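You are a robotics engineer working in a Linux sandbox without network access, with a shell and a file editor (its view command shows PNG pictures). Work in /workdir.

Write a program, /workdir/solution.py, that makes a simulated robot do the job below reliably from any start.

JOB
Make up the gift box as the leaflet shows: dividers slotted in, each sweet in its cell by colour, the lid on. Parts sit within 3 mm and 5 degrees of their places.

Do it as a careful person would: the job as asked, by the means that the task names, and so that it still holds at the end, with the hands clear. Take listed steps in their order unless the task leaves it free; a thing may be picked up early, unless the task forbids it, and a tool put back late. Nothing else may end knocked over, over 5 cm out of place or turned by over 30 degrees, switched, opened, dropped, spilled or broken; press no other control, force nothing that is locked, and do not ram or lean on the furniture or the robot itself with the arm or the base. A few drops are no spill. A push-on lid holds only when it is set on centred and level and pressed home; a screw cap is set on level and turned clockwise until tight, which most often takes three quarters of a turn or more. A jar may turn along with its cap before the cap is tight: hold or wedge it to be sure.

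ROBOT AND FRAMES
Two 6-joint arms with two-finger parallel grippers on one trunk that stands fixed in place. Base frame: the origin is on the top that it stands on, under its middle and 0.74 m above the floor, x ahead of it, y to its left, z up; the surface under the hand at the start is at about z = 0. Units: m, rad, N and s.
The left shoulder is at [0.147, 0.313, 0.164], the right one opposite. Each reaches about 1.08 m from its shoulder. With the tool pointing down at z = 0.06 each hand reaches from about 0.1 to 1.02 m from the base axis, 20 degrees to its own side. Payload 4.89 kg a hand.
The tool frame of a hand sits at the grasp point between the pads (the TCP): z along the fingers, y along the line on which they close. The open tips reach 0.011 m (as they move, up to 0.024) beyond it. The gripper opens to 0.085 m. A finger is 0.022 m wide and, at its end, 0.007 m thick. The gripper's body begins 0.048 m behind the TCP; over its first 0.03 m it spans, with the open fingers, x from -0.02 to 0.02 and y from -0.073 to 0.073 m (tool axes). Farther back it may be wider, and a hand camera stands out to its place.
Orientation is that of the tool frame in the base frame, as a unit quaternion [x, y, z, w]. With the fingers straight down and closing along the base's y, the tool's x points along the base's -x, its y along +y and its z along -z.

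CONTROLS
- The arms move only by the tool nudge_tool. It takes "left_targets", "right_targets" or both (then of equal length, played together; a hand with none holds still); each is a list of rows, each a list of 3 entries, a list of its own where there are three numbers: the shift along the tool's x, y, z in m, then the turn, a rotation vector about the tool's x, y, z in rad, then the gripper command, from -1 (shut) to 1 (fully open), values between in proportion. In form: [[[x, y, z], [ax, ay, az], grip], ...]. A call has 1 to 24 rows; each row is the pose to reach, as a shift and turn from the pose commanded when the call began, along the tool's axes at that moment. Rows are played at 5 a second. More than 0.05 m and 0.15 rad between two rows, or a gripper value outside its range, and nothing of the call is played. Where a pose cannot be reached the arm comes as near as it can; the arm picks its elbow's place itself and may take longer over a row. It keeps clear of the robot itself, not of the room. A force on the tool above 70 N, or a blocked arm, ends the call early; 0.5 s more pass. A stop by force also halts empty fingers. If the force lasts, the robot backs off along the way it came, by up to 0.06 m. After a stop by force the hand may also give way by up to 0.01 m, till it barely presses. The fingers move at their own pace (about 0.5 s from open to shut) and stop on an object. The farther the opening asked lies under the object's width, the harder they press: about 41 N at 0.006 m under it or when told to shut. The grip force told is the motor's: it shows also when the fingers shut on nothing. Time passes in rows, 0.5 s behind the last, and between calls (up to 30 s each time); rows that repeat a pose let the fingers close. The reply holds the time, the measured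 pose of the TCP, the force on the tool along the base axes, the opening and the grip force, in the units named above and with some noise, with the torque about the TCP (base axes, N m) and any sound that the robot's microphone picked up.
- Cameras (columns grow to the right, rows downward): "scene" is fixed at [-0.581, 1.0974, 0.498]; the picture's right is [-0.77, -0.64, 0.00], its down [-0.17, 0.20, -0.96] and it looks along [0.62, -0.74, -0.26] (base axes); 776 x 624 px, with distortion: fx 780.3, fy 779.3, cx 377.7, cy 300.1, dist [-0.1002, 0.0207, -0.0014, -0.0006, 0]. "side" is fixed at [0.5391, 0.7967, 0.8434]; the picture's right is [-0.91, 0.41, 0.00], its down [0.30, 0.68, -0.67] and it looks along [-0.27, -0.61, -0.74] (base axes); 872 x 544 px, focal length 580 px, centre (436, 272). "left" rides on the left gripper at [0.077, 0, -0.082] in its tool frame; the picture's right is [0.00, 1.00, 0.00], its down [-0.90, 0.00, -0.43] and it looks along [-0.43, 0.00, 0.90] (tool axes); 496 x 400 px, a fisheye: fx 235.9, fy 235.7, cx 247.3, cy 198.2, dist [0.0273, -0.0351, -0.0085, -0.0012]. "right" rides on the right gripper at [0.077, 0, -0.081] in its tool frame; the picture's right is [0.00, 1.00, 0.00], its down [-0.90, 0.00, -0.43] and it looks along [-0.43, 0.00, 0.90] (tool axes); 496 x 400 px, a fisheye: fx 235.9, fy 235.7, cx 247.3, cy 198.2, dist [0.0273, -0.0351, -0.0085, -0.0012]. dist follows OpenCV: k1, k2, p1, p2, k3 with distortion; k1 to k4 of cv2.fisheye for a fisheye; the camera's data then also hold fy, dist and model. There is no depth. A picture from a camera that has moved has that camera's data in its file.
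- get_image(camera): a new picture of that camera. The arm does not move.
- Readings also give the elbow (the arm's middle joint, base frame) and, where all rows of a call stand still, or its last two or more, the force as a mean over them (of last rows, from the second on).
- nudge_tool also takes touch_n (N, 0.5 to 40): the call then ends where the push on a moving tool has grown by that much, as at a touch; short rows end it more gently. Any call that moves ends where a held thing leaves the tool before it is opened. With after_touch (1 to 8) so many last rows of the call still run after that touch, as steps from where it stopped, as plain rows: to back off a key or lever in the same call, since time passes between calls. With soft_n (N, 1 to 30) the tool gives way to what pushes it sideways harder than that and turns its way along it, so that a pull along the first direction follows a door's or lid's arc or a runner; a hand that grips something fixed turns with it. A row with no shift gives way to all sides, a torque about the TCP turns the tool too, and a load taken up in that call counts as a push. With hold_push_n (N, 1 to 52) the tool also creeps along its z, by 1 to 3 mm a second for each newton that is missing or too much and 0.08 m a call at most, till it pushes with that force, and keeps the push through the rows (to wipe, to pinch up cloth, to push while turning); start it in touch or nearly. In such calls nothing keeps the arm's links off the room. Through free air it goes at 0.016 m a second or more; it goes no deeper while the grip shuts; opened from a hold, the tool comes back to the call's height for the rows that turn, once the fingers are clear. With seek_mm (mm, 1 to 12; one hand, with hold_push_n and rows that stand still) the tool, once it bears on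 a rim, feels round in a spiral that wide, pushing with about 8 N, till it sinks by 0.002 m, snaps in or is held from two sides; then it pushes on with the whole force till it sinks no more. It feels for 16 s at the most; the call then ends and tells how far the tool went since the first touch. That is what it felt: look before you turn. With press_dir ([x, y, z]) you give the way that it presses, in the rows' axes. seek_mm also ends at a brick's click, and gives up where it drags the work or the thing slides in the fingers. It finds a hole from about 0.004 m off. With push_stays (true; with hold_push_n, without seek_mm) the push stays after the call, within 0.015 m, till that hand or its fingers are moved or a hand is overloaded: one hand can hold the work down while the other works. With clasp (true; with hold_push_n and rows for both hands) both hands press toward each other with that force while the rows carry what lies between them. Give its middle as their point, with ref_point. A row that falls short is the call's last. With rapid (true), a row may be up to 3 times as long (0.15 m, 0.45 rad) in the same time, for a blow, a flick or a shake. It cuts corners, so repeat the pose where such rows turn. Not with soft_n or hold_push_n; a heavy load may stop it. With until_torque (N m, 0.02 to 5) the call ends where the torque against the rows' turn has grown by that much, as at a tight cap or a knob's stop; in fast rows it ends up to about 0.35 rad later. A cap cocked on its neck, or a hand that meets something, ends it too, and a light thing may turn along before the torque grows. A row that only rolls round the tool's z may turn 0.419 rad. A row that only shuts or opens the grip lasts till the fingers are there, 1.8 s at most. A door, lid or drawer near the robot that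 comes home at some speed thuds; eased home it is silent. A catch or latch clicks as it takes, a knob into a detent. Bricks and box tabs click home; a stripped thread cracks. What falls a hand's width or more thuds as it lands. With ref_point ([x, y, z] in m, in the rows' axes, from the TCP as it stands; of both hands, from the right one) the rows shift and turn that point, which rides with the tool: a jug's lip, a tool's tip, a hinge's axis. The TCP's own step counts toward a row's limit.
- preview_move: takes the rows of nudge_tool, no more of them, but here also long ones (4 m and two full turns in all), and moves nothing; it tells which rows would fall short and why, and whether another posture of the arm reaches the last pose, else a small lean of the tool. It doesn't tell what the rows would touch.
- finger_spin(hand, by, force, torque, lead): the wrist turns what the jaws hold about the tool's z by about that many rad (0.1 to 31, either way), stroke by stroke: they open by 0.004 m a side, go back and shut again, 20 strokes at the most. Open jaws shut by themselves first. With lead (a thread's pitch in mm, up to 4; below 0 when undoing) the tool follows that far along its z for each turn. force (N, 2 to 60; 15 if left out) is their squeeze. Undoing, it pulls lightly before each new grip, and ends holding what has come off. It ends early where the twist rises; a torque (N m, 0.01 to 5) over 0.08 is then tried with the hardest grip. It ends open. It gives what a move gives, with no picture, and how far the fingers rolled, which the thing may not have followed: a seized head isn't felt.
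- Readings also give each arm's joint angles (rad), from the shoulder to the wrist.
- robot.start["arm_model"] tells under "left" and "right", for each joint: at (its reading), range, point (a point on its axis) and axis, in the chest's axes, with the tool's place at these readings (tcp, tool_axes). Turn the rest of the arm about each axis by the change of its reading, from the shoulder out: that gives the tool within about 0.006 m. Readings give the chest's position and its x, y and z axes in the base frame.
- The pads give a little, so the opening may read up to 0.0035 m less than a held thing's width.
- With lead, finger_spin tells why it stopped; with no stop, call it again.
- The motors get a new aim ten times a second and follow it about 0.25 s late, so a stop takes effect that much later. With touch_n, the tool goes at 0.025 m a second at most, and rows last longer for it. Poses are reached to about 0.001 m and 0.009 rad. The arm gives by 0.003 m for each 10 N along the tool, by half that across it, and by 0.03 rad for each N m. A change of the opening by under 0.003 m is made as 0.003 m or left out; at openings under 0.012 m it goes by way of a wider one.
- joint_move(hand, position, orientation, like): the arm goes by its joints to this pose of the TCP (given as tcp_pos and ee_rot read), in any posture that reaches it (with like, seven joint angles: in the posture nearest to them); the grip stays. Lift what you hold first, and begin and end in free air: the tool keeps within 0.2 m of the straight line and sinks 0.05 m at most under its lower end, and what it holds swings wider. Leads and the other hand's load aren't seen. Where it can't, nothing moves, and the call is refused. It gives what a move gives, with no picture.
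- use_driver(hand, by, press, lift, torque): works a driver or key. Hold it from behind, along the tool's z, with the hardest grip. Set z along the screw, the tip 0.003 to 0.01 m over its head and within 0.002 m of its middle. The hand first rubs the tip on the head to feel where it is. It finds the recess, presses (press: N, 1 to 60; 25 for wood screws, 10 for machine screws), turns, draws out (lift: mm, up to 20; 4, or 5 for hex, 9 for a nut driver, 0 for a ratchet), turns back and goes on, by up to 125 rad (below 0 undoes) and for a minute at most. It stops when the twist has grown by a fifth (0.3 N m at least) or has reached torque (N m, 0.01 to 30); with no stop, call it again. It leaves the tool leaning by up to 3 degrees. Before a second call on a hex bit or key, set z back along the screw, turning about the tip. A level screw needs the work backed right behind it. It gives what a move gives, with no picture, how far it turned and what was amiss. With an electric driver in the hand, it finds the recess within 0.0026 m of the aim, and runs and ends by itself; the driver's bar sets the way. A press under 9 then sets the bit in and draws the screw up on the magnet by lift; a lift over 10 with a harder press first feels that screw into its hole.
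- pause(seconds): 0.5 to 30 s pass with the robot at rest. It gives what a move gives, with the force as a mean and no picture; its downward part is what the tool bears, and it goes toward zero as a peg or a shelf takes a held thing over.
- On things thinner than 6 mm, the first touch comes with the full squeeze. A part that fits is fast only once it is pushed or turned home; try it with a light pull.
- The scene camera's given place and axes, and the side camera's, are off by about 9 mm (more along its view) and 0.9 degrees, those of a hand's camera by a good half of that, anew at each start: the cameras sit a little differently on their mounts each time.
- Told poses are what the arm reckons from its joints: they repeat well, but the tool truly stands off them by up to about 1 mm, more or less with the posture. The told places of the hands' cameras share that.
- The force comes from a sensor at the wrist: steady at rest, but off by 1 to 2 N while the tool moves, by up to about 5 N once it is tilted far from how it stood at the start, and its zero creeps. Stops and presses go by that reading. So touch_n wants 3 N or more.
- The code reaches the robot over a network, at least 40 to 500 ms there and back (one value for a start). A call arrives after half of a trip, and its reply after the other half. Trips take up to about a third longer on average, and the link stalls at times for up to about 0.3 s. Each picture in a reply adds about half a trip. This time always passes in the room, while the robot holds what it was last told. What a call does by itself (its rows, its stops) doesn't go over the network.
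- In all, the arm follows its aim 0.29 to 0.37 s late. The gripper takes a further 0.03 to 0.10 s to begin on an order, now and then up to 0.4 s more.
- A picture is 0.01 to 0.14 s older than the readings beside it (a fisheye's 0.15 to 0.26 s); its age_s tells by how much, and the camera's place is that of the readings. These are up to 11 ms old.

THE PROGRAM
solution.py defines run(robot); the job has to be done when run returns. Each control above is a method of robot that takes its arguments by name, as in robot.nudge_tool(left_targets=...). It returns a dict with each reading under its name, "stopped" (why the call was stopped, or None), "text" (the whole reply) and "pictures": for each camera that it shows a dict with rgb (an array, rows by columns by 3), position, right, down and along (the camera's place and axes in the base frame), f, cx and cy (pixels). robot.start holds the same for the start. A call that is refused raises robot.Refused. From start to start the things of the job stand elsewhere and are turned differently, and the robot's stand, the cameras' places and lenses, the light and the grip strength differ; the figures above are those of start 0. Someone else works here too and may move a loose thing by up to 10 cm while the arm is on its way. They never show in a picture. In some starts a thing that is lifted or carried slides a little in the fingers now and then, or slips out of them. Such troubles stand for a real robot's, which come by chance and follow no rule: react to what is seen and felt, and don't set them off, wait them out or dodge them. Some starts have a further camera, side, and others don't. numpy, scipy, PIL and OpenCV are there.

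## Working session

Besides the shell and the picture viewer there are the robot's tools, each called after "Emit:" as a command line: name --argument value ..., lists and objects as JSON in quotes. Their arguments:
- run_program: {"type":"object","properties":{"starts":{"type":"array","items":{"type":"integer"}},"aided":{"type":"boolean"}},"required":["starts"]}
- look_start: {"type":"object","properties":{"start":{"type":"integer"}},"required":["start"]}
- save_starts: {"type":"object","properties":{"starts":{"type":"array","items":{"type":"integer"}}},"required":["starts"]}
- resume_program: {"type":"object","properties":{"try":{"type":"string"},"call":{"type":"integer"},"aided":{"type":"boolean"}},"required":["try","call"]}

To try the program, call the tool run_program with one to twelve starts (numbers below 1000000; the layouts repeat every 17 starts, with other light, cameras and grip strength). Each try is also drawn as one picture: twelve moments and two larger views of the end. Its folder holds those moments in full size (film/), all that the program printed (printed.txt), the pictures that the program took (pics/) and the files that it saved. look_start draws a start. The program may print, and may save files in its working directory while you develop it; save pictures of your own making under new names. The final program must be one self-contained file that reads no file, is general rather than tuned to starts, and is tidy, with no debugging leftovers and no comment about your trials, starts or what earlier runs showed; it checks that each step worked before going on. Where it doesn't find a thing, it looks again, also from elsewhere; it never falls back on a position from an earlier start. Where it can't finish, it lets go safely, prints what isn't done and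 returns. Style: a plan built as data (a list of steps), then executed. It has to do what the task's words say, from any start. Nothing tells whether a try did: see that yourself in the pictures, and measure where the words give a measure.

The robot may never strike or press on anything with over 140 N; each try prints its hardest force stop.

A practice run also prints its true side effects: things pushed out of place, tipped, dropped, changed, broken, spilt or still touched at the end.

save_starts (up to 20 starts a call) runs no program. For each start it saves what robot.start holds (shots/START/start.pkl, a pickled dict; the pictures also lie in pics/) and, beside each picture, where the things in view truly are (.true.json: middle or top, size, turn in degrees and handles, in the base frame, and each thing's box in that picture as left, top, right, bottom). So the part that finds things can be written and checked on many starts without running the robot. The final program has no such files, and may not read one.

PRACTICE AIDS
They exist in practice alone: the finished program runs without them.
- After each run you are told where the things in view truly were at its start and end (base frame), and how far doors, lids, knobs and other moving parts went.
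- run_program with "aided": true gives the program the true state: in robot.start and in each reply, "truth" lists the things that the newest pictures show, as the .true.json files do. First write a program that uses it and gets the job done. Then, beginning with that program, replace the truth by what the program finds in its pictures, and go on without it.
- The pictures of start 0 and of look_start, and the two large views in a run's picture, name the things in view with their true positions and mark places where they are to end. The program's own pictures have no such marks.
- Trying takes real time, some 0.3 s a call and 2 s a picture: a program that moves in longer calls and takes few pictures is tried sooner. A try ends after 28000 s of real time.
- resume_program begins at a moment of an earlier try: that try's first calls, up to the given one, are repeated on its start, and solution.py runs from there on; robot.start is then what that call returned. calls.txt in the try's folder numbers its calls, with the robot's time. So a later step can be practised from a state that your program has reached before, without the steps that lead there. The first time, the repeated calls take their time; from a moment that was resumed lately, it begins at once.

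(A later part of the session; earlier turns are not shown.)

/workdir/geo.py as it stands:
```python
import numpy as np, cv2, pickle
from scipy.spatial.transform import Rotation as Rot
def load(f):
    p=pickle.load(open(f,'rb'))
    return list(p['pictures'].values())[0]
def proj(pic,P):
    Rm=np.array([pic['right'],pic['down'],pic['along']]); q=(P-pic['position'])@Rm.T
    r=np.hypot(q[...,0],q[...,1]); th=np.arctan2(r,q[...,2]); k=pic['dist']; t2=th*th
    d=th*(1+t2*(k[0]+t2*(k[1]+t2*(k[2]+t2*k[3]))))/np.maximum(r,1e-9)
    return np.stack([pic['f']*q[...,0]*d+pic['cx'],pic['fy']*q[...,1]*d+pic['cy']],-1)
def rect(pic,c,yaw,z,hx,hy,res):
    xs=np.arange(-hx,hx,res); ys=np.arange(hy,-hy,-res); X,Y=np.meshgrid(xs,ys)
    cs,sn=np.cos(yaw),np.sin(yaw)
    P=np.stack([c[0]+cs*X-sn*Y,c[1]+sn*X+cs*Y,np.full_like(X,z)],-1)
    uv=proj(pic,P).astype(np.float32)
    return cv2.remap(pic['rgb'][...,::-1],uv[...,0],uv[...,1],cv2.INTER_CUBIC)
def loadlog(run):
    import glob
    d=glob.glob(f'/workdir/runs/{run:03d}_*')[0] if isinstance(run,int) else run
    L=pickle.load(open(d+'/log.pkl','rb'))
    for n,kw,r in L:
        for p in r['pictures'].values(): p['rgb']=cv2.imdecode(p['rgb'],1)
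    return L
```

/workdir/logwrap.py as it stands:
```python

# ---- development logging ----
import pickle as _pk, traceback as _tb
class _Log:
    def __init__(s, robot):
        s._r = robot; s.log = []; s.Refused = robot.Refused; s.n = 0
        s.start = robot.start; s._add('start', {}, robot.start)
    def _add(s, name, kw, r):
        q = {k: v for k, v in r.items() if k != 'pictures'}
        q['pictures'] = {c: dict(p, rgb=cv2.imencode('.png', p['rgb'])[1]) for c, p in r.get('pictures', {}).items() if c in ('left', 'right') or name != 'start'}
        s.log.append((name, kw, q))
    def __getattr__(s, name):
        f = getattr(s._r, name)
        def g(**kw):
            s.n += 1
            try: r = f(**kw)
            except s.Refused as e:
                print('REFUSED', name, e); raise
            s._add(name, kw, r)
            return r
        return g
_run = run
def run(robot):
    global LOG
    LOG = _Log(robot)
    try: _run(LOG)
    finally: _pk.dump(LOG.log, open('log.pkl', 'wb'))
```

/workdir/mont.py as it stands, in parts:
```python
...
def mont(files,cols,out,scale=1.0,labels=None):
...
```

View /workdir/v/a.png

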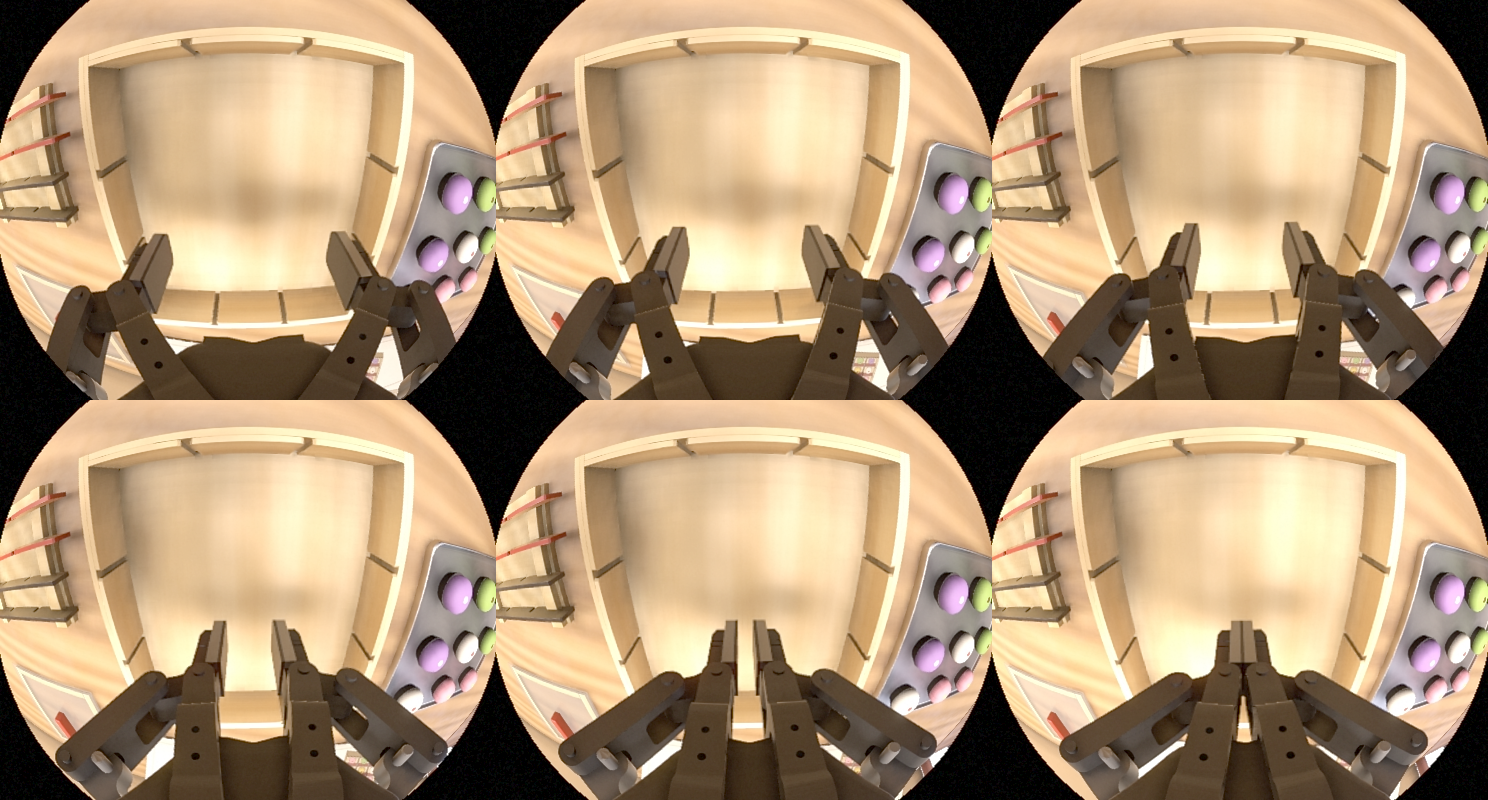

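View /workdir/v/b.png

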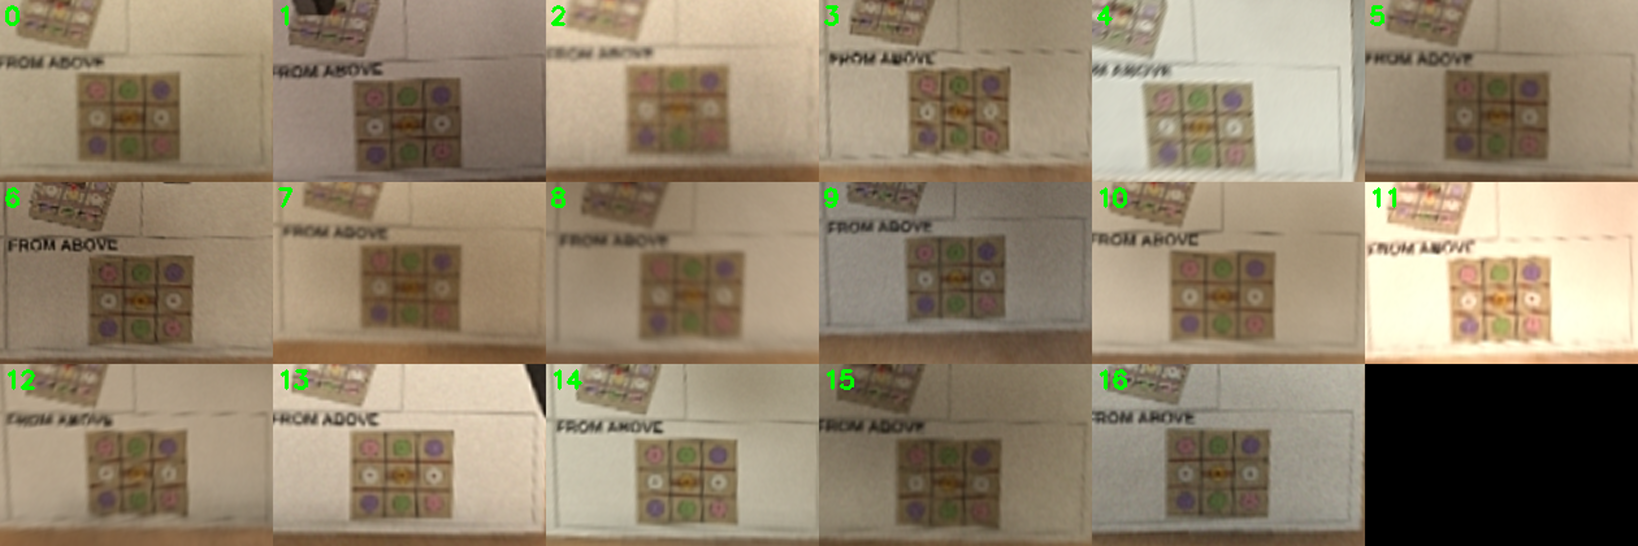

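```bash
cd /workdir; mkdir -p src; cat > src/a_head.py <<'E'
"""Makes up the gift box as its leaflet shows: dividers, sweets, lid."""
from dataclasses import dataclass, replace

import cv2
import numpy as np
from scipy.ndimage import map_coordinates
from scipy.spatial.transform import Rotation

# Sizes of the parts, in m. A part's x is its long side, its z points up.
BOX_HALF = np.array([0.111, 0.099])
BOX_INNER = np.array([0.103, 0.091])
BOX_RIM = 0.046
BOX_FLOOR = 0.006
GROOVE = np.array([0.035, 0.031])
CELL = 2 * GROOVE
DIVIDER_HALF = {"long": 0.106, "short": 0.094}
DIVIDER_HEIGHT = 0.024
DIVIDER_THICK = 0.004
RACK_FLOOR = 0.008

UP = np.array([0.0, 0.0, 1.0])


# ---------------------------------------------------------------- geometry

def wrap(angle, period=2 * np.pi):
    return (angle + period / 2) % period - period / 2


def turn(vector):
    return Rotation.from_rotvec(vector).as_matrix()


def turn_vector(matrix):
    return Rotation.from_matrix(matrix).as_rotvec()


def heading(yaw):
    return np.array([np.cos(yaw), np.sin(yaw), 0.0])


@dataclass(frozen=True)
class Frame:
    """A place and three axes."""
    pos: np.ndarray
    rot: np.ndarray

    @staticmethod
    def flat(x, y, yaw, z=0.0):
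        return Frame(np.array([x, y, z], float), turn(yaw * UP))

    @property
    def yaw(self):
        return np.arctan2(self.rot[1, 0], self.rot[0, 0])

    def to_world(self, points):
        return np.asarray(points) @ self.rot.T + self.pos

    def to_local(self, points):
        return (np.asarray(points) - self.pos) @ self.rot

    def __matmul__(self, other):
        return Frame(self.to_world(other.pos), self.rot @ other.rot)

    def inverse(self):
        return Frame(-self.pos @ self.rot, self.rot.T)

    def moved(self, step):
        """Shifted by step[:3] and turned by step[3:6], along its own axes."""
        return Frame(self.to_world(step[:3]), self.rot @ turn(step[3:6]))


@dataclass(frozen=True)
class Pose:
    """A tool pose. The fingers point down, leaning by `lean` toward the heading `yaw`;
    the hand's camera lies on the side opposite that heading. The yaw is not wrapped."""
    pos: np.ndarray
    yaw: float
    lean: float = 0.0

    @property
    def frame(self):
        rot = turn(self.yaw * UP) @ turn([0, -self.lean, 0]) @ np.diag([-1.0, 1.0, -1.0])
        return Frame(np.asarray(self.pos, float), rot)

    def shifted(self, step):
        return replace(self, pos=self.pos + np.asarray(step))

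    def at_height(self, z):
        return replace(self, pos=np.array([self.pos[0], self.pos[1], z]))

E
cat > src/b_view.py <<'E'

# ---------------------------------------------------------------- pictures

def picture_axes(picture):
    axes = np.array([picture["right"], picture["down"], picture["along"]]).T
    return Rotation.from_matrix(axes).as_matrix()


class Camera:
    """A hand's camera: how it sits on the tool, as told and as measured."""

    def __init__(self, picture, tool):
        self.told = tool.inverse() @ Frame(np.asarray(picture["position"]), picture_axes(picture))
        self.mount = self.told
        self.calibrated = False


class View:
    """One fisheye picture, with the tool's pose at that time."""

    def __init__(self, picture, camera, tcp, opening):
        self.camera = camera
        self.rgb = cv2.GaussianBlur(picture["rgb"].astype(np.float32), (0, 0), 0.6)
        self.grey = self.rgb @ np.float32([0.3, 0.5, 0.2])
        self.focal = np.array([picture["f"], picture["fy"]])
        self.centre = np.array([picture["cx"], picture["cy"]])
        self.dist = picture["dist"]
        self.tool = Frame(np.asarray(tcp, float), picture_axes(picture) @ camera.told.rot.T)
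        self.clear = self._clear_pixels(opening)

    @property
    def eye(self):
        return self.tool @ self.camera.mount

    def _radius(self, angle):
        k, a2 = self.dist, angle * angle
        return angle * (1 + a2 * (k[0] + a2 * (k[1] + a2 * (k[2] + a2 * k[3]))))

    def project(self, points, eye=None):
        q = (eye or self.eye).to_local(points)
        r = np.maximum(np.hypot(q[..., 0], q[..., 1]), 1e-9)
        angle = np.minimum(np.arctan2(r, q[..., 2]), 1.35)
        return q[..., :2] * (self._radius(angle) / r)[..., None] * self.focal + self.centre

    def rays(self, pixels):
        d = (np.asarray(pixels, float) - self.centre) / self.focal
        r = np.maximum(np.linalg.norm(d, axis=-1), 1e-9)
        table = np.linspace(0, 1.35, 400)
        angle = np.interp(r, self._radius(table), table)
        local = np.concatenate([d * (np.sin(angle) / r)[..., None], np.cos(angle)[..., None]], -1)
        return local @ self.eye.rot.T

    def on_plane(self, pixels, z):
        rays, origin = self.rays(pixels), self.eye.pos
        return origin + rays * ((z - origin[2]) / np.minimum(rays[..., 2], -1e-3))[..., None]

    def _clear_pixels(self, opening):
        """True where the picture shows the room, not the gripper or the lens's rim."""
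        rows, cols = self.grey.shape
        mask = np.zeros((rows, cols), np.uint8)
        cv2.circle(mask, tuple(int(v) for v in self.centre), int(cols / 2) - 6, 1, -1)
        mask[:3], mask[-3:] = 0, 0
        pad, tip = opening / 2, tip_reach(opening)
        margin = 0.0015 if self.camera.calibrated else 0.006
        solids = [[(0.011, pad, tip), (0.011, pad + 0.008, tip), (0.011, pad + 0.014, tip - 0.012),
                   (0.011, pad + 0.016, tip - 0.04), (0.011, pad, tip - 0.04)],
                  [(0.018, pad, tip - 0.036), (0.018, pad + 0.036, tip - 0.04),
                   (0.018, 0.075, -0.075), (0.018, 0.006, -0.075)],
                  [(0.036, -0.05, -0.068), (0.036, 0.07, -0.068), (0.036, 0.07, -0.11), (0.036, -0.05, -0.11)]]
        for corners in solids:
            for side in (1, -1):
                points = [(sx * x, side * (y + dy), z + margin) for x, y, z in corners
                          for sx in (1, -1) for dy in (-margin, margin)]
                pixels = self.project(np.array(points), self.camera.mount)
                cv2.fillConvexPoly(mask, cv2.convexHull(pixels.astype(np.int32)), 0)
        return mask.astype(bool)

    def sees(self, pixels):
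        rows, cols = self.clear.shape
        u, v = np.rint(pixels[..., 0]).astype(int), np.rint(pixels[..., 1]).astype(int)
        return self.clear[np.clip(v, 0, rows - 1), np.clip(u, 0, cols - 1)]

    def from_above(self, frame, half, cell, image=None):
        """The picture laid onto the xy plane of `frame`, and where that is valid.
        Columns run along its x and rows along its y, both from -half to half."""
        ticks = np.arange(-round(half / cell), round(half / cell) + 1) * cell
        x, y = np.meshgrid(ticks, ticks)
        pixels = self.project(frame.to_world(np.stack([x, y, 0 * x], -1))).astype(np.float32)
        flat = cv2.remap(self.rgb if image is None else image, pixels[..., 0], pixels[..., 1], cv2.INTER_LINEAR)
        return flat, self.sees(pixels)


def tip_reach(opening):
    """How far the finger tips stand beyond the TCP."""
    return np.sqrt(0.0571 ** 2 - (opening / 2 - 0.005) ** 2) - 0.0325


# ---------------------------------------------------------------- fitting outlines to pictures

class Outline:
    """Edges of a part as sample points, each with the edge's direction, the way toward its
    brighter side and the normal of a face that has to look at the camera for it to show."""

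    def __init__(self, segments, spacing=0.004, signed=True):
        samples = []
        for group, (start, end, bright, face) in enumerate(segments):
            start, end = np.array(start, float), np.array(end, float)
            length = np.linalg.norm(end - start)
            for t in np.linspace(0, 1, max(2, round(length / spacing) + 1)):
                samples.append([start + t * (end - start), (end - start) / length, bright, face, [group] * 3])
        self.points, self.along, self.bright, self.face, group = np.array(samples, float).transpose(1, 0, 2)
        self.group = group[:, 0].astype(int)
        self.signed = signed


@dataclass
class Matches:
    view: View
    points: np.ndarray
    pixels: np.ndarray
    normals: np.ndarray
    group: np.ndarray
    visible: int

    def misses(self, frame, eye, bloom):
        drawn = self.view.project(frame.to_world(self.points), eye)
        return ((drawn - self.pixels) * self.normals).sum(1) - bloom


def match_edges(view, outline, frame, reach):
    """Looks for each visible sample's edge within `reach` pixels across it."""
    points = frame.to_world(outline.points)
    pixels = view.project(points)
    along = view.project(points + 1e-4 * outline.along @ frame.rot.T) - pixels
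    along /= np.linalg.norm(along, axis=1, keepdims=True) + 1e-12
    normals = along[:, ::-1] * [-1, 1]
    bright = view.project(points + 1e-4 * outline.bright @ frame.rot.T) - pixels
    normals *= np.where((bright * normals).sum(1) < 0, -1, 1)[:, None]
    facing = ((view.eye.pos - points) * (outline.face @ frame.rot.T)).sum(1) > 0.004
    shown = facing & view.sees(pixels + 2 * normals) & view.sees(pixels - 2 * normals)
    pixels, along, normals = pixels[shown], along[shown], normals[shown]
    if not shown.any():
        return Matches(view, outline.points[shown], pixels, normals, outline.group[shown], 0)

    offsets = np.arange(-reach - 1, reach + 1.01, 0.25)
    profile = 0
    for slide in (-1, 0, 1):
        spots = (pixels[:, None] + offsets[:, None] * normals[:, None] + slide * along[:, None]).astype(np.float32)
        profile = profile + cv2.remap(view.rgb, spots[..., 0], spots[..., 1], cv2.INTER_CUBIC) / 3
    change = profile[:, 5:] - profile[:, :-5]
    slope = change @ [0.3, 0.5, 0.2] if outline.signed else np.sqrt((change ** 2).mean(-1))
    offsets = (offsets[5:] + offsets[:-5]) / 2
    best = np.clip(slope.argmax(1), 1, len(offsets) - 2)
    before, peak, after = (slope[np.arange(len(best)), best + k] for k in (-1, 0, 1))
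    where = offsets[best] + 0.125 * (before - after) / np.minimum(before - 2 * peak + after, -1e-6)
    found = (peak > 3.5) & (peak >= before) & (peak >= after)
    return Matches(view, outline.points[shown][found], (pixels + where[:, None] * normals)[found],
                   normals[found], outline.group[shown][found], int(shown.sum()))


def robust_solve(misses, spread, scale, rounds=4):
    """Gauss-Newton from zero with Cauchy weights; `spread` is each unknown's prior range."""
    spread = np.asarray(spread, float)
    x = np.zeros(len(spread))
    free = np.flatnonzero(spread)
    for _ in range(rounds):
        r = misses(x)
        jacobian = np.stack([(misses(x + 1e-6 * np.eye(len(x))[k]) - r) / 1e-6 for k in free], 1)
        weighted = jacobian / (1 + (r / scale) ** 2)[:, None]
        prior = np.diag((scale / spread[free]) ** 2)
        x[free] -= np.linalg.solve(weighted.T @ jacobian + prior, weighted.T @ r + prior @ x[free])
    return x


@dataclass
class Fit:
    frame: Frame
    support: float
    count: int


ON_TABLE = (0.02, 0.02, 0, 0, 0, 0.2)


def fit_outline(views, outline, frame, freedom=ON_TABLE, reaches=(6, 3, 2, 1.5), calibrate=False):
    """Moves `frame` till the outline lies on the pictures' edges. With `calibrate`, the mount of
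    the views' camera is fitted too. The support is the share of visible samples that agree."""
    camera = views[0].camera
    spread = [*freedom, 0.3] + [0.005 * calibrate] * 3 + [0.01 * calibrate] * 3
    for reach in reaches:
        matches = [match_edges(view, outline, frame, reach) for view in views]

        def misses(x):
            part, mount = frame.moved(x[:6]), camera.mount.moved(x[7:])
            return np.concatenate([m.misses(part, m.view.tool @ mount, x[6]) for m in matches])

        if sum(len(m.points) for m in matches) < 10:
            return Fit(frame, 0.0, 0)
        x = robust_solve(misses, spread, max(reach / 4, 0.35))
        count = int((np.abs(misses(x)) < 0.8).sum())
        frame = frame.moved(x[:6])
        if calibrate:
            camera.mount = camera.mount.moved(x[7:])
    return Fit(frame, count / sum(m.visible for m in matches), count)

E
cat > src/c_box.py <<'E'

# ---------------------------------------------------------------- the box

def box_outline(with_floor):
    segments = []
    for axis in (0, 1):
        along, length, groove = np.eye(3)[1 - axis], BOX_INNER[1 - axis] - 0.005, GROOVE[1 - axis]
        for out in (np.eye(3)[axis], -np.eye(3)[axis]):
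            outer, inner = out * BOX_HALF[axis], out * BOX_INNER[axis]
            rim, floor = BOX_RIM * UP, BOX_FLOOR * UP
            segments.append((outer + rim - length * along, outer + rim + length * along, -out, UP))
            for a, b in ((-length, -groove - 0.006), (0.006 - groove, groove - 0.006), (groove + 0.006, length)):
                segments.append((inner + rim + a * along, inner + rim + b * along, out, -out))
                if with_floor:
                    segments.append((inner + floor + a * along, inner + floor + b * along, -out, -out))
    return Outline(segments)


EMPTY_BOX = box_outline(True)
BOX_TOP = box_outline(False)

E
cat > src/m_hand.py <<'E'

# ---------------------------------------------------------------- the hands

FULL_OPENING = 0.085


class Trouble(Exception):
    """A step did not go as it should."""


class Hand:
    def __init__(self, robot, side):
        self.robot, self.side = robot, side
        self.sign = 1 if side == "left" else -1
        self.base = np.array(robot.start["arm_model"][side]["point"][0]) * [1, 1, 0]
        self.asked_opening = FULL_OPENING
        self._read(robot.start)
        self.camera = Camera(robot.start["pictures"][side], self.tool)

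    def _read(self, reply):
        def reading(name):
            return np.array(reply[f"{self.side}_{name}"], float)

        self.tool = Frame(reading("tcp_pos"), Rotation.from_quat(reading("ee_rot")).as_matrix())
        self.force, self.torque = reading("wrist_force"), reading("torque")
        self.opening, self.squeeze = float(reading("width")), float(reading("grip_force"))
        self.stopped = reply["stopped"]
        joints = reading("joint angles")
        closing, fingers = self.tool.rot[:, 1], self.tool.rot[:, 2]
        rough = self.sign * (joints[6] - joints[0])
        yaw = rough + wrap(np.arctan2(-closing[0], closing[1]) - rough)
        self.pose = Pose(self.tool.pos, yaw, np.arctan2(fingers @ heading(yaw), -fingers[2]))

    def neutral_yaw(self, pos):
        """The yaw at which the last joint stands in the middle of its range."""
        x, y = (np.asarray(pos) - self.base)[:2]
        return np.arctan2(y, x) + self.sign * np.arcsin(min(1.0, 0.134 / np.hypot(x, y)))

    def easy_yaw(self, pos, yaw, period=np.pi):
        neutral = self.neutral_yaw(pos)
        return neutral + wrap(yaw - neutral, period)

    def _row(self, frame, origin):
        grip = float(np.clip(2 * self.asked_opening / FULL_OPENING - 1, -1, 1))
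        step = origin.inverse() @ frame
        return [step.pos.tolist(), turn_vector(step.rot).tolist(), grip]

    def _play(self, rows, **options):
        reply = self.robot.nudge_tool(**{self.side + "_targets": rows}, **options)
        self._read(reply)
        return reply

    def _path(self, poses, stride, swing):
        path, last = [], self.pose
        for pose in poses:
            turned = abs(pose.yaw - last.yaw) + abs(pose.lean - last.lean)
            count = max(1, int(np.ceil(max(np.linalg.norm(pose.pos - last.pos) / stride, turned / swing))))
            for t in np.arange(1, count + 1) / count:
                path.append(Pose(last.pos + t * (pose.pos - last.pos), last.yaw + t * (pose.yaw - last.yaw),
                                 last.lean + t * (pose.lean - last.lean)))
            last = pose
        return path

    def go(self, *poses, stride=0.03, **options):
        """Moves through the poses on straight lines. False if the move was stopped."""
        path, origin = self._path(poses, stride, 0.11), self.tool
        while path:
            part, path = path[:22], path[22:]
            rows = [self._row(pose.frame, origin) for pose in part]
            self._play(rows + rows[-1:] * (not path), **options)
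            if self.stopped:
                return False
            origin = part[-1].frame
        return True

    def nudge(self, steps, **options):
        """Plays shifts (base axes, from where the tool stands) without turning the tool."""
        rows = [self._row(Frame(self.tool.pos + step, self.tool.rot), self.tool) for step in steps]
        self._play(rows, **options)
        return not self.stopped

    def set_opening(self, opening):
        self.asked_opening = opening
        self.nudge([np.zeros(3)] * 3)

    def rest(self):
        """Waits, so that the force is read as a mean at rest."""
        self._read(self.robot.pause(seconds=0.5))
        return self.force

    def look(self):
        picture = self.robot.get_image(camera=self.side)["pictures"][self.side]
        return View(picture, self.camera, self.tool.pos, self.opening)

E
cat > exp.py <<'E'
def run(robot):
    np.set_printoptions(precision=4,suppress=True,linewidth=200)
    T = {}
    for t in robot.start['truth']: T.setdefault(t['name'].split()[0], []).append(t)
    R = Hand(robot,'right'); L = Hand(robot,'left')
    L.go(Pose(np.array([0.45,0.55,0.32]),0))
    b=T['wooden'][0]; box=Frame.flat(*b['centre'][:2],np.radians(b['yaw']))
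    y0=R.easy_yaw(box.pos,box.yaw,np.pi/2); vs=[]
    R.go(Pose(box.pos+0.28*UP,0))
    for dy,z,lean in [(0,0.2,-0.4),(-1,0.09,0),(0,0.09,0),(1,0.12,-0.3)]:
        R.go(Pose(box.pos+z*UP,y0+dy*np.pi/2,lean)); vs.append(R.look())
    f=fit_outline(vs,EMPTY_BOX,box,reaches=(12,8,4,2.5,2,1.5),calibrate=True); R.camera.calibrated=True
    box=f.frame; print(f,R.camera.mount.pos)
    def st(tag): print(tag,R.tool.pos,round(R.pose.yaw,4),round(R.pose.lean,4),'F',R.force,'T',R.torque,R.opening,R.squeeze,R.stopped)
    # finger length
    R.go(Pose(box.pos+0.06*UP,y0)); R.set_opening(0)
    R.go(Pose(box.pos+0.036*UP,y0)); R.rest(); st('above')
    for k in range(9):
        R.nudge([-0.001*UP]*3); st('tip')
        if R.force[2]>6: break
    R.go(Pose(box.pos+0.1*UP,y0))
    for kind,i,sg in (('long',1,1),('long',0,-1),('short',1,1),('short',0,-1)):
        d=T[kind][i]; c=np.array(d['centre']); c[2]=0; yw=R.easy_yaw(c,np.radians(d['yaw']))
        R.asked_opening=0.024
        R.go(Pose(c+0.1*UP,yw)); R.look()
        R.go(Pose(c+0.065*UP,yw)); R.look()
        R.go(Pose(c+0.04*UP,yw),stride=0.01); st('at'); R.look()
        R.set_opening(0); st('grip'); R.look()
        R.go(Pose(c+0.095*UP,yw),stride=0.01); st('lift'); R.look()
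        if kind=='long': p=box.to_world([0,sg*GROOVE[1],0]); yw=R.easy_yaw(p,box.yaw)
        else: p=box.to_world([sg*GROOVE[0],0,0]); yw=R.easy_yaw(p,box.yaw+np.pi/2)
        R.go(Pose(p+0.095*UP,yw)); R.go(Pose(p+0.081*UP,yw),stride=0.01); v=R.look()
        f=fit_outline([v],BOX_TOP,box); print(f.frame.pos-box.pos,f.frame.yaw-box.yaw,f.support,f.count); box=f.frame
        R.rest(); F0=R.force; st('hover'); print('err',box.rot.T@(R.tool.pos-p),R.pose.yaw-yw)
        side=heading(yw+np.pi/2)
        for k in range(70):
            R.nudge([-0.001*UP]*3); st('down')
            if R.force[2]-F0[2]>3.5:
                if R.tool.pos[2]<0.042: break
                R.look()
                R.nudge([side*a*0.001 for a in (0.5,1,1.5,1,.5,0,-.5,-1,-1.5,-1,-.5,0,0,0)]); st('dither')
                if R.force[2]-F0[2]>8: break
            elif 0.054<R.tool.pos[2]<0.074 or 0.042<R.tool.pos[2]<0.048: R.nudge([-0.002*UP,-0.004*UP,-0.004*UP])
        R.look()
        R.set_opening(0.02); st('open')
        R.go(R.pose.at_height(0.1),stride=0.015); R.look()
E
cat > build.sh <<'E'
#!/bin/bash
# build.sh MAIN : library + MAIN + logging
cd /workdir; cat src/[a-m]_*.py > lib.py; cat lib.py $1 logwrap.py > solution.py; python3 -m py_compile solution.py
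E
chmod +x build.sh; ./build.sh exp.py; python3 -c "
from geo import *; from mont import *; import lib
L=loadlog('runs/005_start11'); st=L[0][2]
cam=lib.Camera(st['pictures']['right'],lib.Frame(np.array(st['right_tcp_pos']),Rot.from_quat(st['right_ee_rot']).as_matrix()))
vs=[lib.View(L[i][2]['pictures']['right'],cam,L[i-1][2]['right_tcp_pos'],L[i-1][2]['right_width']) for i in (5,14,17,23)]
import time; t=time.time()
f=lib.fit_outline(vs,lib.EMPTY_BOX,lib.Frame.flat(0.276,-0.052,np.radians(13)),reaches=(12,8,4,2.5,2,1.5),calibrate=True); cam.calibrated=True
print(f,np.degrees(f.frame.yaw),cam.mount.pos,time.time()-t)
ims=[]
for i in (58,64,76):
    v=lib.View(L[i][2]['pictures']['right'],cam,L[i-1][2]['right_tcp_pos'],L[i-1][2]['right_width'])
    g=lib.fit_outline([v],lib.BOX_TOP,f.frame); print(g.frame.pos,np.degrees(g.frame.yaw),g.support,g.count)
    im=v.rgb[...,::-1].copy(); im[~v.clear]=im[~v.clear]*0.6+[100,0,0]; ims.append(im.astype(np.uint8))
mont(ims,3,'v/a.png')
"
```

```text
Fit(frame=Frame(pos=array([ 0.27660881, -0.05183151,  0.        ]), rot=array([[ 0.97162477, -0.23652758,  0.        ],
       [ 0.23652758,  0.97162477,  0.        ],
       [ 0.        ,  0.        ,  1.        ]])), support=0.9575033200531209, count=1442) 13.681685782434268 [ 0.07583253 -0.0017798  -0.08803557] 0.12418484687805176
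[ 0.27675341 -0.05157173  0.        ] 13.686473098950815 1.0 207
[ 0.27675269 -0.05156753  0.        ] 13.688128407444145 1.0 201
[ 0.27666885 -0.05155826  0.        ] 13.686562326308728 1.0 217
```

View /workdir/v/a.png

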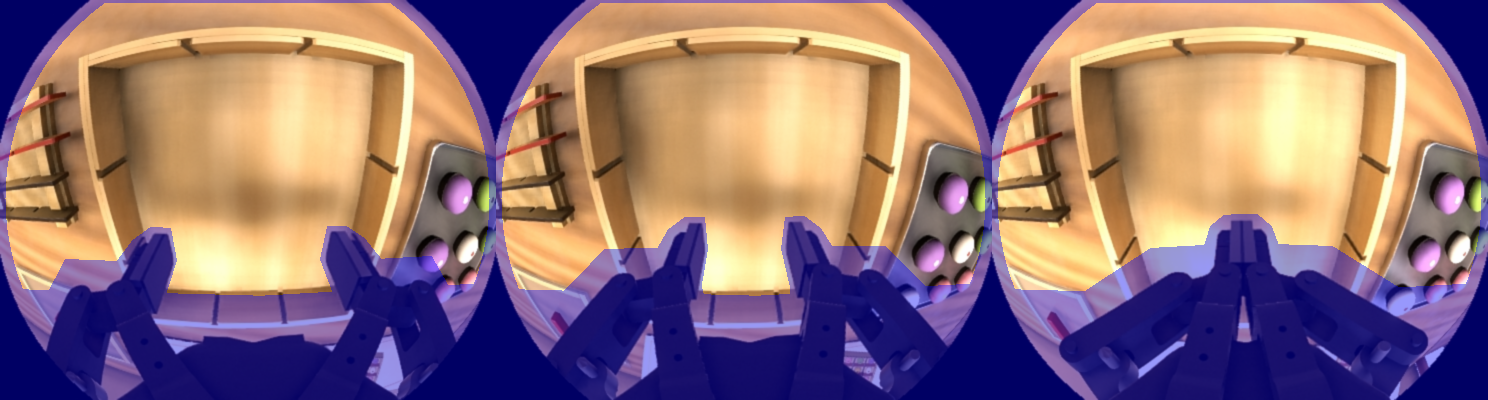

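```bash
cd /workdir && ls && cat src/a_head.py src/b_view.py
```

```text
__pycache__
base.py
build.sh
dump.py
exp.py
fit0.py
geo.py
lib.py
logwrap.py
mont.py
pics
runs
shots
solution.py
src
start0
v
"""Makes up the gift box as its leaflet shows: dividers, sweets, lid."""
from dataclasses import dataclass, replace

import cv2
import numpy as np
from scipy.ndimage import map_coordinates
from scipy.spatial.transform import Rotation

# Sizes of the parts, in m. A part's x is its long side, its z points up.
BOX_HALF = np.array([0.111, 0.099])
BOX_INNER = np.array([0.103, 0.091])
BOX_RIM = 0.046
BOX_FLOOR = 0.006
GROOVE = np.array([0.035, 0.031])
CELL = 2 * GROOVE
DIVIDER_HALF = {"long": 0.106, "short": 0.094}
DIVIDER_HEIGHT = 0.024
DIVIDER_THICK = 0.004
RACK_FLOOR = 0.008

UP = np.array([0.0, 0.0, 1.0])


# ---------------------------------------------------------------- geometry

def wrap(angle, period=2 * np.pi):
    return (angle + period / 2) % period - period / 2


def turn(vector):
    return Rotation.from_rotvec(vector).as_matrix()


def turn_vector(matrix):
    return Rotation.from_matrix(matrix).as_rotvec()


def heading(yaw):
    return np.array([np.cos(yaw), np.sin(yaw), 0.0])


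@dataclass(frozen=True)
class Frame:
    """A place and three axes."""
    pos: np.ndarray
    rot: np.ndarray

    @staticmethod
    def flat(x, y, yaw, z=0.0):
        return Frame(np.array([x, y, z], float), turn(yaw * UP))

    @property
    def yaw(self):
        return np.arctan2(self.rot[1, 0], self.rot[0, 0])

    def to_world(self, points):
        return np.asarray(points) @ self.rot.T + self.pos

    def to_local(self, points):
        return (np.asarray(points) - self.pos) @ self.rot

    def __matmul__(self, other):
        return Frame(self.to_world(other.pos), self.rot @ other.rot)

    def inverse(self):
        return Frame(-self.pos @ self.rot, self.rot.T)

    def moved(self, step):
        """Shifted by step[:3] and turned by step[3:6], along its own axes."""
        return Frame(self.to_world(step[:3]), self.rot @ turn(step[3:6]))


@dataclass(frozen=True)
class Pose:
    """A tool pose. The fingers point down, leaning by `lean` toward the heading `yaw`;
    the hand's camera lies on the side opposite that heading. The yaw is not wrapped."""
    pos: np.ndarray
    yaw: float
    lean: float = 0.0

    @property
    def frame(self):
        rot = turn(self.yaw * UP) @ turn([0, -self.lean, 0]) @ np.diag([-1.0, 1.0, -1.0])
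        return Frame(np.asarray(self.pos, float), rot)

    def shifted(self, step):
        return replace(self, pos=self.pos + np.asarray(step))

    def at_height(self, z):
        return replace(self, pos=np.array([self.pos[0], self.pos[1], z]))


# ---------------------------------------------------------------- pictures

def picture_axes(picture):
    axes = np.array([picture["right"], picture["down"], picture["along"]]).T
    return Rotation.from_matrix(axes).as_matrix()


class Camera:
    """A hand's camera: how it sits on the tool, as told and as measured."""

    def __init__(self, picture, tool):
        self.told = tool.inverse() @ Frame(np.asarray(picture["position"]), picture_axes(picture))
        self.mount = self.told
        self.calibrated = False


class View:
    """One fisheye picture, with the tool's pose at that time."""

    def __init__(self, picture, camera, tcp, opening):
        self.camera = camera
        self.rgb = cv2.GaussianBlur(picture["rgb"].astype(np.float32), (0, 0), 0.6)
        self.grey = self.rgb @ np.float32([0.3, 0.5, 0.2])
        self.focal = np.array([picture["f"], picture["fy"]])
        self.centre = np.array([picture["cx"], picture["cy"]])
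        self.dist = picture["dist"]
        self.tool = Frame(np.asarray(tcp, float), picture_axes(picture) @ camera.told.rot.T)
        self.clear = self._clear_pixels(opening)

    @property
    def eye(self):
        return self.tool @ self.camera.mount

    def _radius(self, angle):
        k, a2 = self.dist, angle * angle
        return angle * (1 + a2 * (k[0] + a2 * (k[1] + a2 * (k[2] + a2 * k[3]))))

    def project(self, points, eye=None):
        q = (eye or self.eye).to_local(points)
        r = np.maximum(np.hypot(q[..., 0], q[..., 1]), 1e-9)
        angle = np.minimum(np.arctan2(r, q[..., 2]), 1.35)
        return q[..., :2] * (self._radius(angle) / r)[..., None] * self.focal + self.centre

    def rays(self, pixels):
        d = (np.asarray(pixels, float) - self.centre) / self.focal
        r = np.maximum(np.linalg.norm(d, axis=-1), 1e-9)
        table = np.linspace(0, 1.35, 400)
        angle = np.interp(r, self._radius(table), table)
        local = np.concatenate([d * (np.sin(angle) / r)[..., None], np.cos(angle)[..., None]], -1)
        return local @ self.eye.rot.T

    def on_plane(self, pixels, z):
        rays, origin = self.rays(pixels), self.eye.pos
        return origin + rays * ((z - origin[2]) / np.minimum(rays[..., 2], -1e-3))[..., None]

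    def _clear_pixels(self, opening):
        """True where the picture shows the room, not the gripper or the lens's rim."""
        rows, cols = self.grey.shape
        mask = np.zeros((rows, cols), np.uint8)
        cv2.circle(mask, tuple(int(v) for v in self.centre), int(cols / 2) - 6, 1, -1)
        mask[:3], mask[-3:] = 0, 0
        pad, tip = opening / 2, tip_reach(opening)
        margin = 0.0015 if self.camera.calibrated else 0.006
        solids = [[(0.011, pad, tip), (0.011, pad + 0.008, tip), (0.011, pad + 0.014, tip - 0.012),
                   (0.011, pad + 0.016, tip - 0.04), (0.011, pad, tip - 0.04)],
                  [(0.018, pad, tip - 0.036), (0.018, pad + 0.036, tip - 0.04),
                   (0.018, 0.075, -0.075), (0.018, 0.006, -0.075)],
                  [(0.036, -0.05, -0.068), (0.036, 0.07, -0.068), (0.036, 0.07, -0.11), (0.036, -0.05, -0.11)]]
        for corners in solids:
            for side in (1, -1):
                points = [(sx * x, side * (y + dy), z + margin) for x, y, z in corners
                          for sx in (1, -1) for dy in (-margin, margin)]
                pixels = self.project(np.array(points), self.camera.mount)
                cv2.fillConvexPoly(mask, cv2.convexHull(pixels.astype(np.int32)), 0)
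        return mask.astype(bool)

    def sees(self, pixels):
        rows, cols = self.clear.shape
        u, v = np.rint(pixels[..., 0]).astype(int), np.rint(pixels[..., 1]).astype(int)
        return self.clear[np.clip(v, 0, rows - 1), np.clip(u, 0, cols - 1)]

    def from_above(self, frame, half, cell, image=None):
        """The picture laid onto the xy plane of `frame`, and where that is valid.
        Columns run along its x and rows along its y, both from -half to half."""
        ticks = np.arange(-round(half / cell), round(half / cell) + 1) * cell
        x, y = np.meshgrid(ticks, ticks)
        pixels = self.project(frame.to_world(np.stack([x, y, 0 * x], -1))).astype(np.float32)
        flat = cv2.remap(self.rgb if image is None else image, pixels[..., 0], pixels[..., 1], cv2.INTER_LINEAR)
        return flat, self.sees(pixels)


def tip_reach(opening):
    """How far the finger tips stand beyond the TCP."""
    return np.sqrt(0.0571 ** 2 - (opening / 2 - 0.005) ** 2) - 0.0325


# ---------------------------------------------------------------- fitting outlines to pictures

class Outline:
    """Edges of a part as sample points, each with the edge's direction, the way toward its
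    brighter side and the normal of a face that has to look at the camera for it to show."""

    def __init__(self, segments, spacing=0.004, signed=True):
        samples = []
        for group, (start, end, bright, face) in enumerate(segments):
            start, end = np.array(start, float), np.array(end, float)
            length = np.linalg.norm(end - start)
            for t in np.linspace(0, 1, max(2, round(length / spacing) + 1)):
                samples.append([start + t * (end - start), (end - start) / length, bright, face, [group] * 3])
        self.points, self.along, self.bright, self.face, group = np.array(samples, float).transpose(1, 0, 2)
        self.group = group[:, 0].astype(int)
        self.signed = signed


@dataclass
class Matches:
    view: View
    points: np.ndarray
    pixels: np.ndarray
    normals: np.ndarray
    group: np.ndarray
    visible: int

    def misses(self, frame, eye, bloom):
        drawn = self.view.project(frame.to_world(self.points), eye)
        return ((drawn - self.pixels) * self.normals).sum(1) - bloom


def match_edges(view, outline, frame, reach):
    """Looks for each visible sample's edge within `reach` pixels across it."""
    points = frame.to_world(outline.points)
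    pixels = view.project(points)
    along = view.project(points + 1e-4 * outline.along @ frame.rot.T) - pixels
    along /= np.linalg.norm(along, axis=1, keepdims=True) + 1e-12
    normals = along[:, ::-1] * [-1, 1]
    bright = view.project(points + 1e-4 * outline.bright @ frame.rot.T) - pixels
    normals *= np.where((bright * normals).sum(1) < 0, -1, 1)[:, None]
    facing = ((view.eye.pos - points) * (outline.face @ frame.rot.T)).sum(1) > 0.004
    shown = facing & view.sees(pixels + 2 * normals) & view.sees(pixels - 2 * normals)
    pixels, along, normals = pixels[shown], along[shown], normals[shown]
    if not shown.any():
        return Matches(view, outline.points[shown], pixels, normals, outline.group[shown], 0)

    offsets = np.arange(-reach - 1, reach + 1.01, 0.25)
    profile = 0
    for slide in (-1, 0, 1):
        spots = (pixels[:, None] + offsets[:, None] * normals[:, None] + slide * along[:, None]).astype(np.float32)
        profile = profile + cv2.remap(view.rgb, spots[..., 0], spots[..., 1], cv2.INTER_CUBIC) / 3
    change = profile[:, 5:] - profile[:, :-5]
    slope = change @ [0.3, 0.5, 0.2] if outline.signed else np.sqrt((change ** 2).mean(-1))
    offsets = (offsets[5:] + offsets[:-5]) / 2
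    best = np.clip(slope.argmax(1), 1, len(offsets) - 2)
    before, peak, after = (slope[np.arange(len(best)), best + k] for k in (-1, 0, 1))
    where = offsets[best] + 0.125 * (before - after) / np.minimum(before - 2 * peak + after, -1e-6)
    found = (peak > 3.5) & (peak >= before) & (peak >= after)
    return Matches(view, outline.points[shown][found], (pixels + where[:, None] * normals)[found],
                   normals[found], outline.group[shown][found], int(shown.sum()))


def robust_solve(misses, spread, scale, rounds=4):
    """Gauss-Newton from zero with Cauchy weights; `spread` is each unknown's prior range."""
    spread = np.asarray(spread, float)
    x = np.zeros(len(spread))
    free = np.flatnonzero(spread)
    for _ in range(rounds):
        r = misses(x)
        jacobian = np.stack([(misses(x + 1e-6 * np.eye(len(x))[k]) - r) / 1e-6 for k in free], 1)
        weighted = jacobian / (1 + (r / scale) ** 2)[:, None]
        prior = np.diag((scale / spread[free]) ** 2)
        x[free] -= np.linalg.solve(weighted.T @ jacobian + prior, weighted.T @ r + prior @ x[free])
    return x


@dataclass
class Fit:
    frame: Frame
    support: float
    count: int


ON_TABLE = (0.02, 0.02, 0, 0, 0, 0.2)


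def fit_outline(views, outline, frame, freedom=ON_TABLE, reaches=(6, 3, 2, 1.5), calibrate=False):
    """Moves `frame` till the outline lies on the pictures' edges. With `calibrate`, the mount of
    the views' camera is fitted too. The support is the share of visible samples that agree."""
    camera = views[0].camera
    spread = [*freedom, 0.3] + [0.005 * calibrate] * 3 + [0.01 * calibrate] * 3
    for reach in reaches:
        matches = [match_edges(view, outline, frame, reach) for view in views]

        def misses(x):
            part, mount = frame.moved(x[:6]), camera.mount.moved(x[7:])
            return np.concatenate([m.misses(part, m.view.tool @ mount, x[6]) for m in matches])

        if sum(len(m.points) for m in matches) < 10:
            return Fit(frame, 0.0, 0)
        x = robust_solve(misses, spread, max(reach / 4, 0.35))
        count = int((np.abs(misses(x)) < 0.8).sum())
        frame = frame.moved(x[:6])
        if calibrate:
            camera.mount = camera.mount.moved(x[7:])
    return Fit(frame, count / sum(m.visible for m in matches), count)
```

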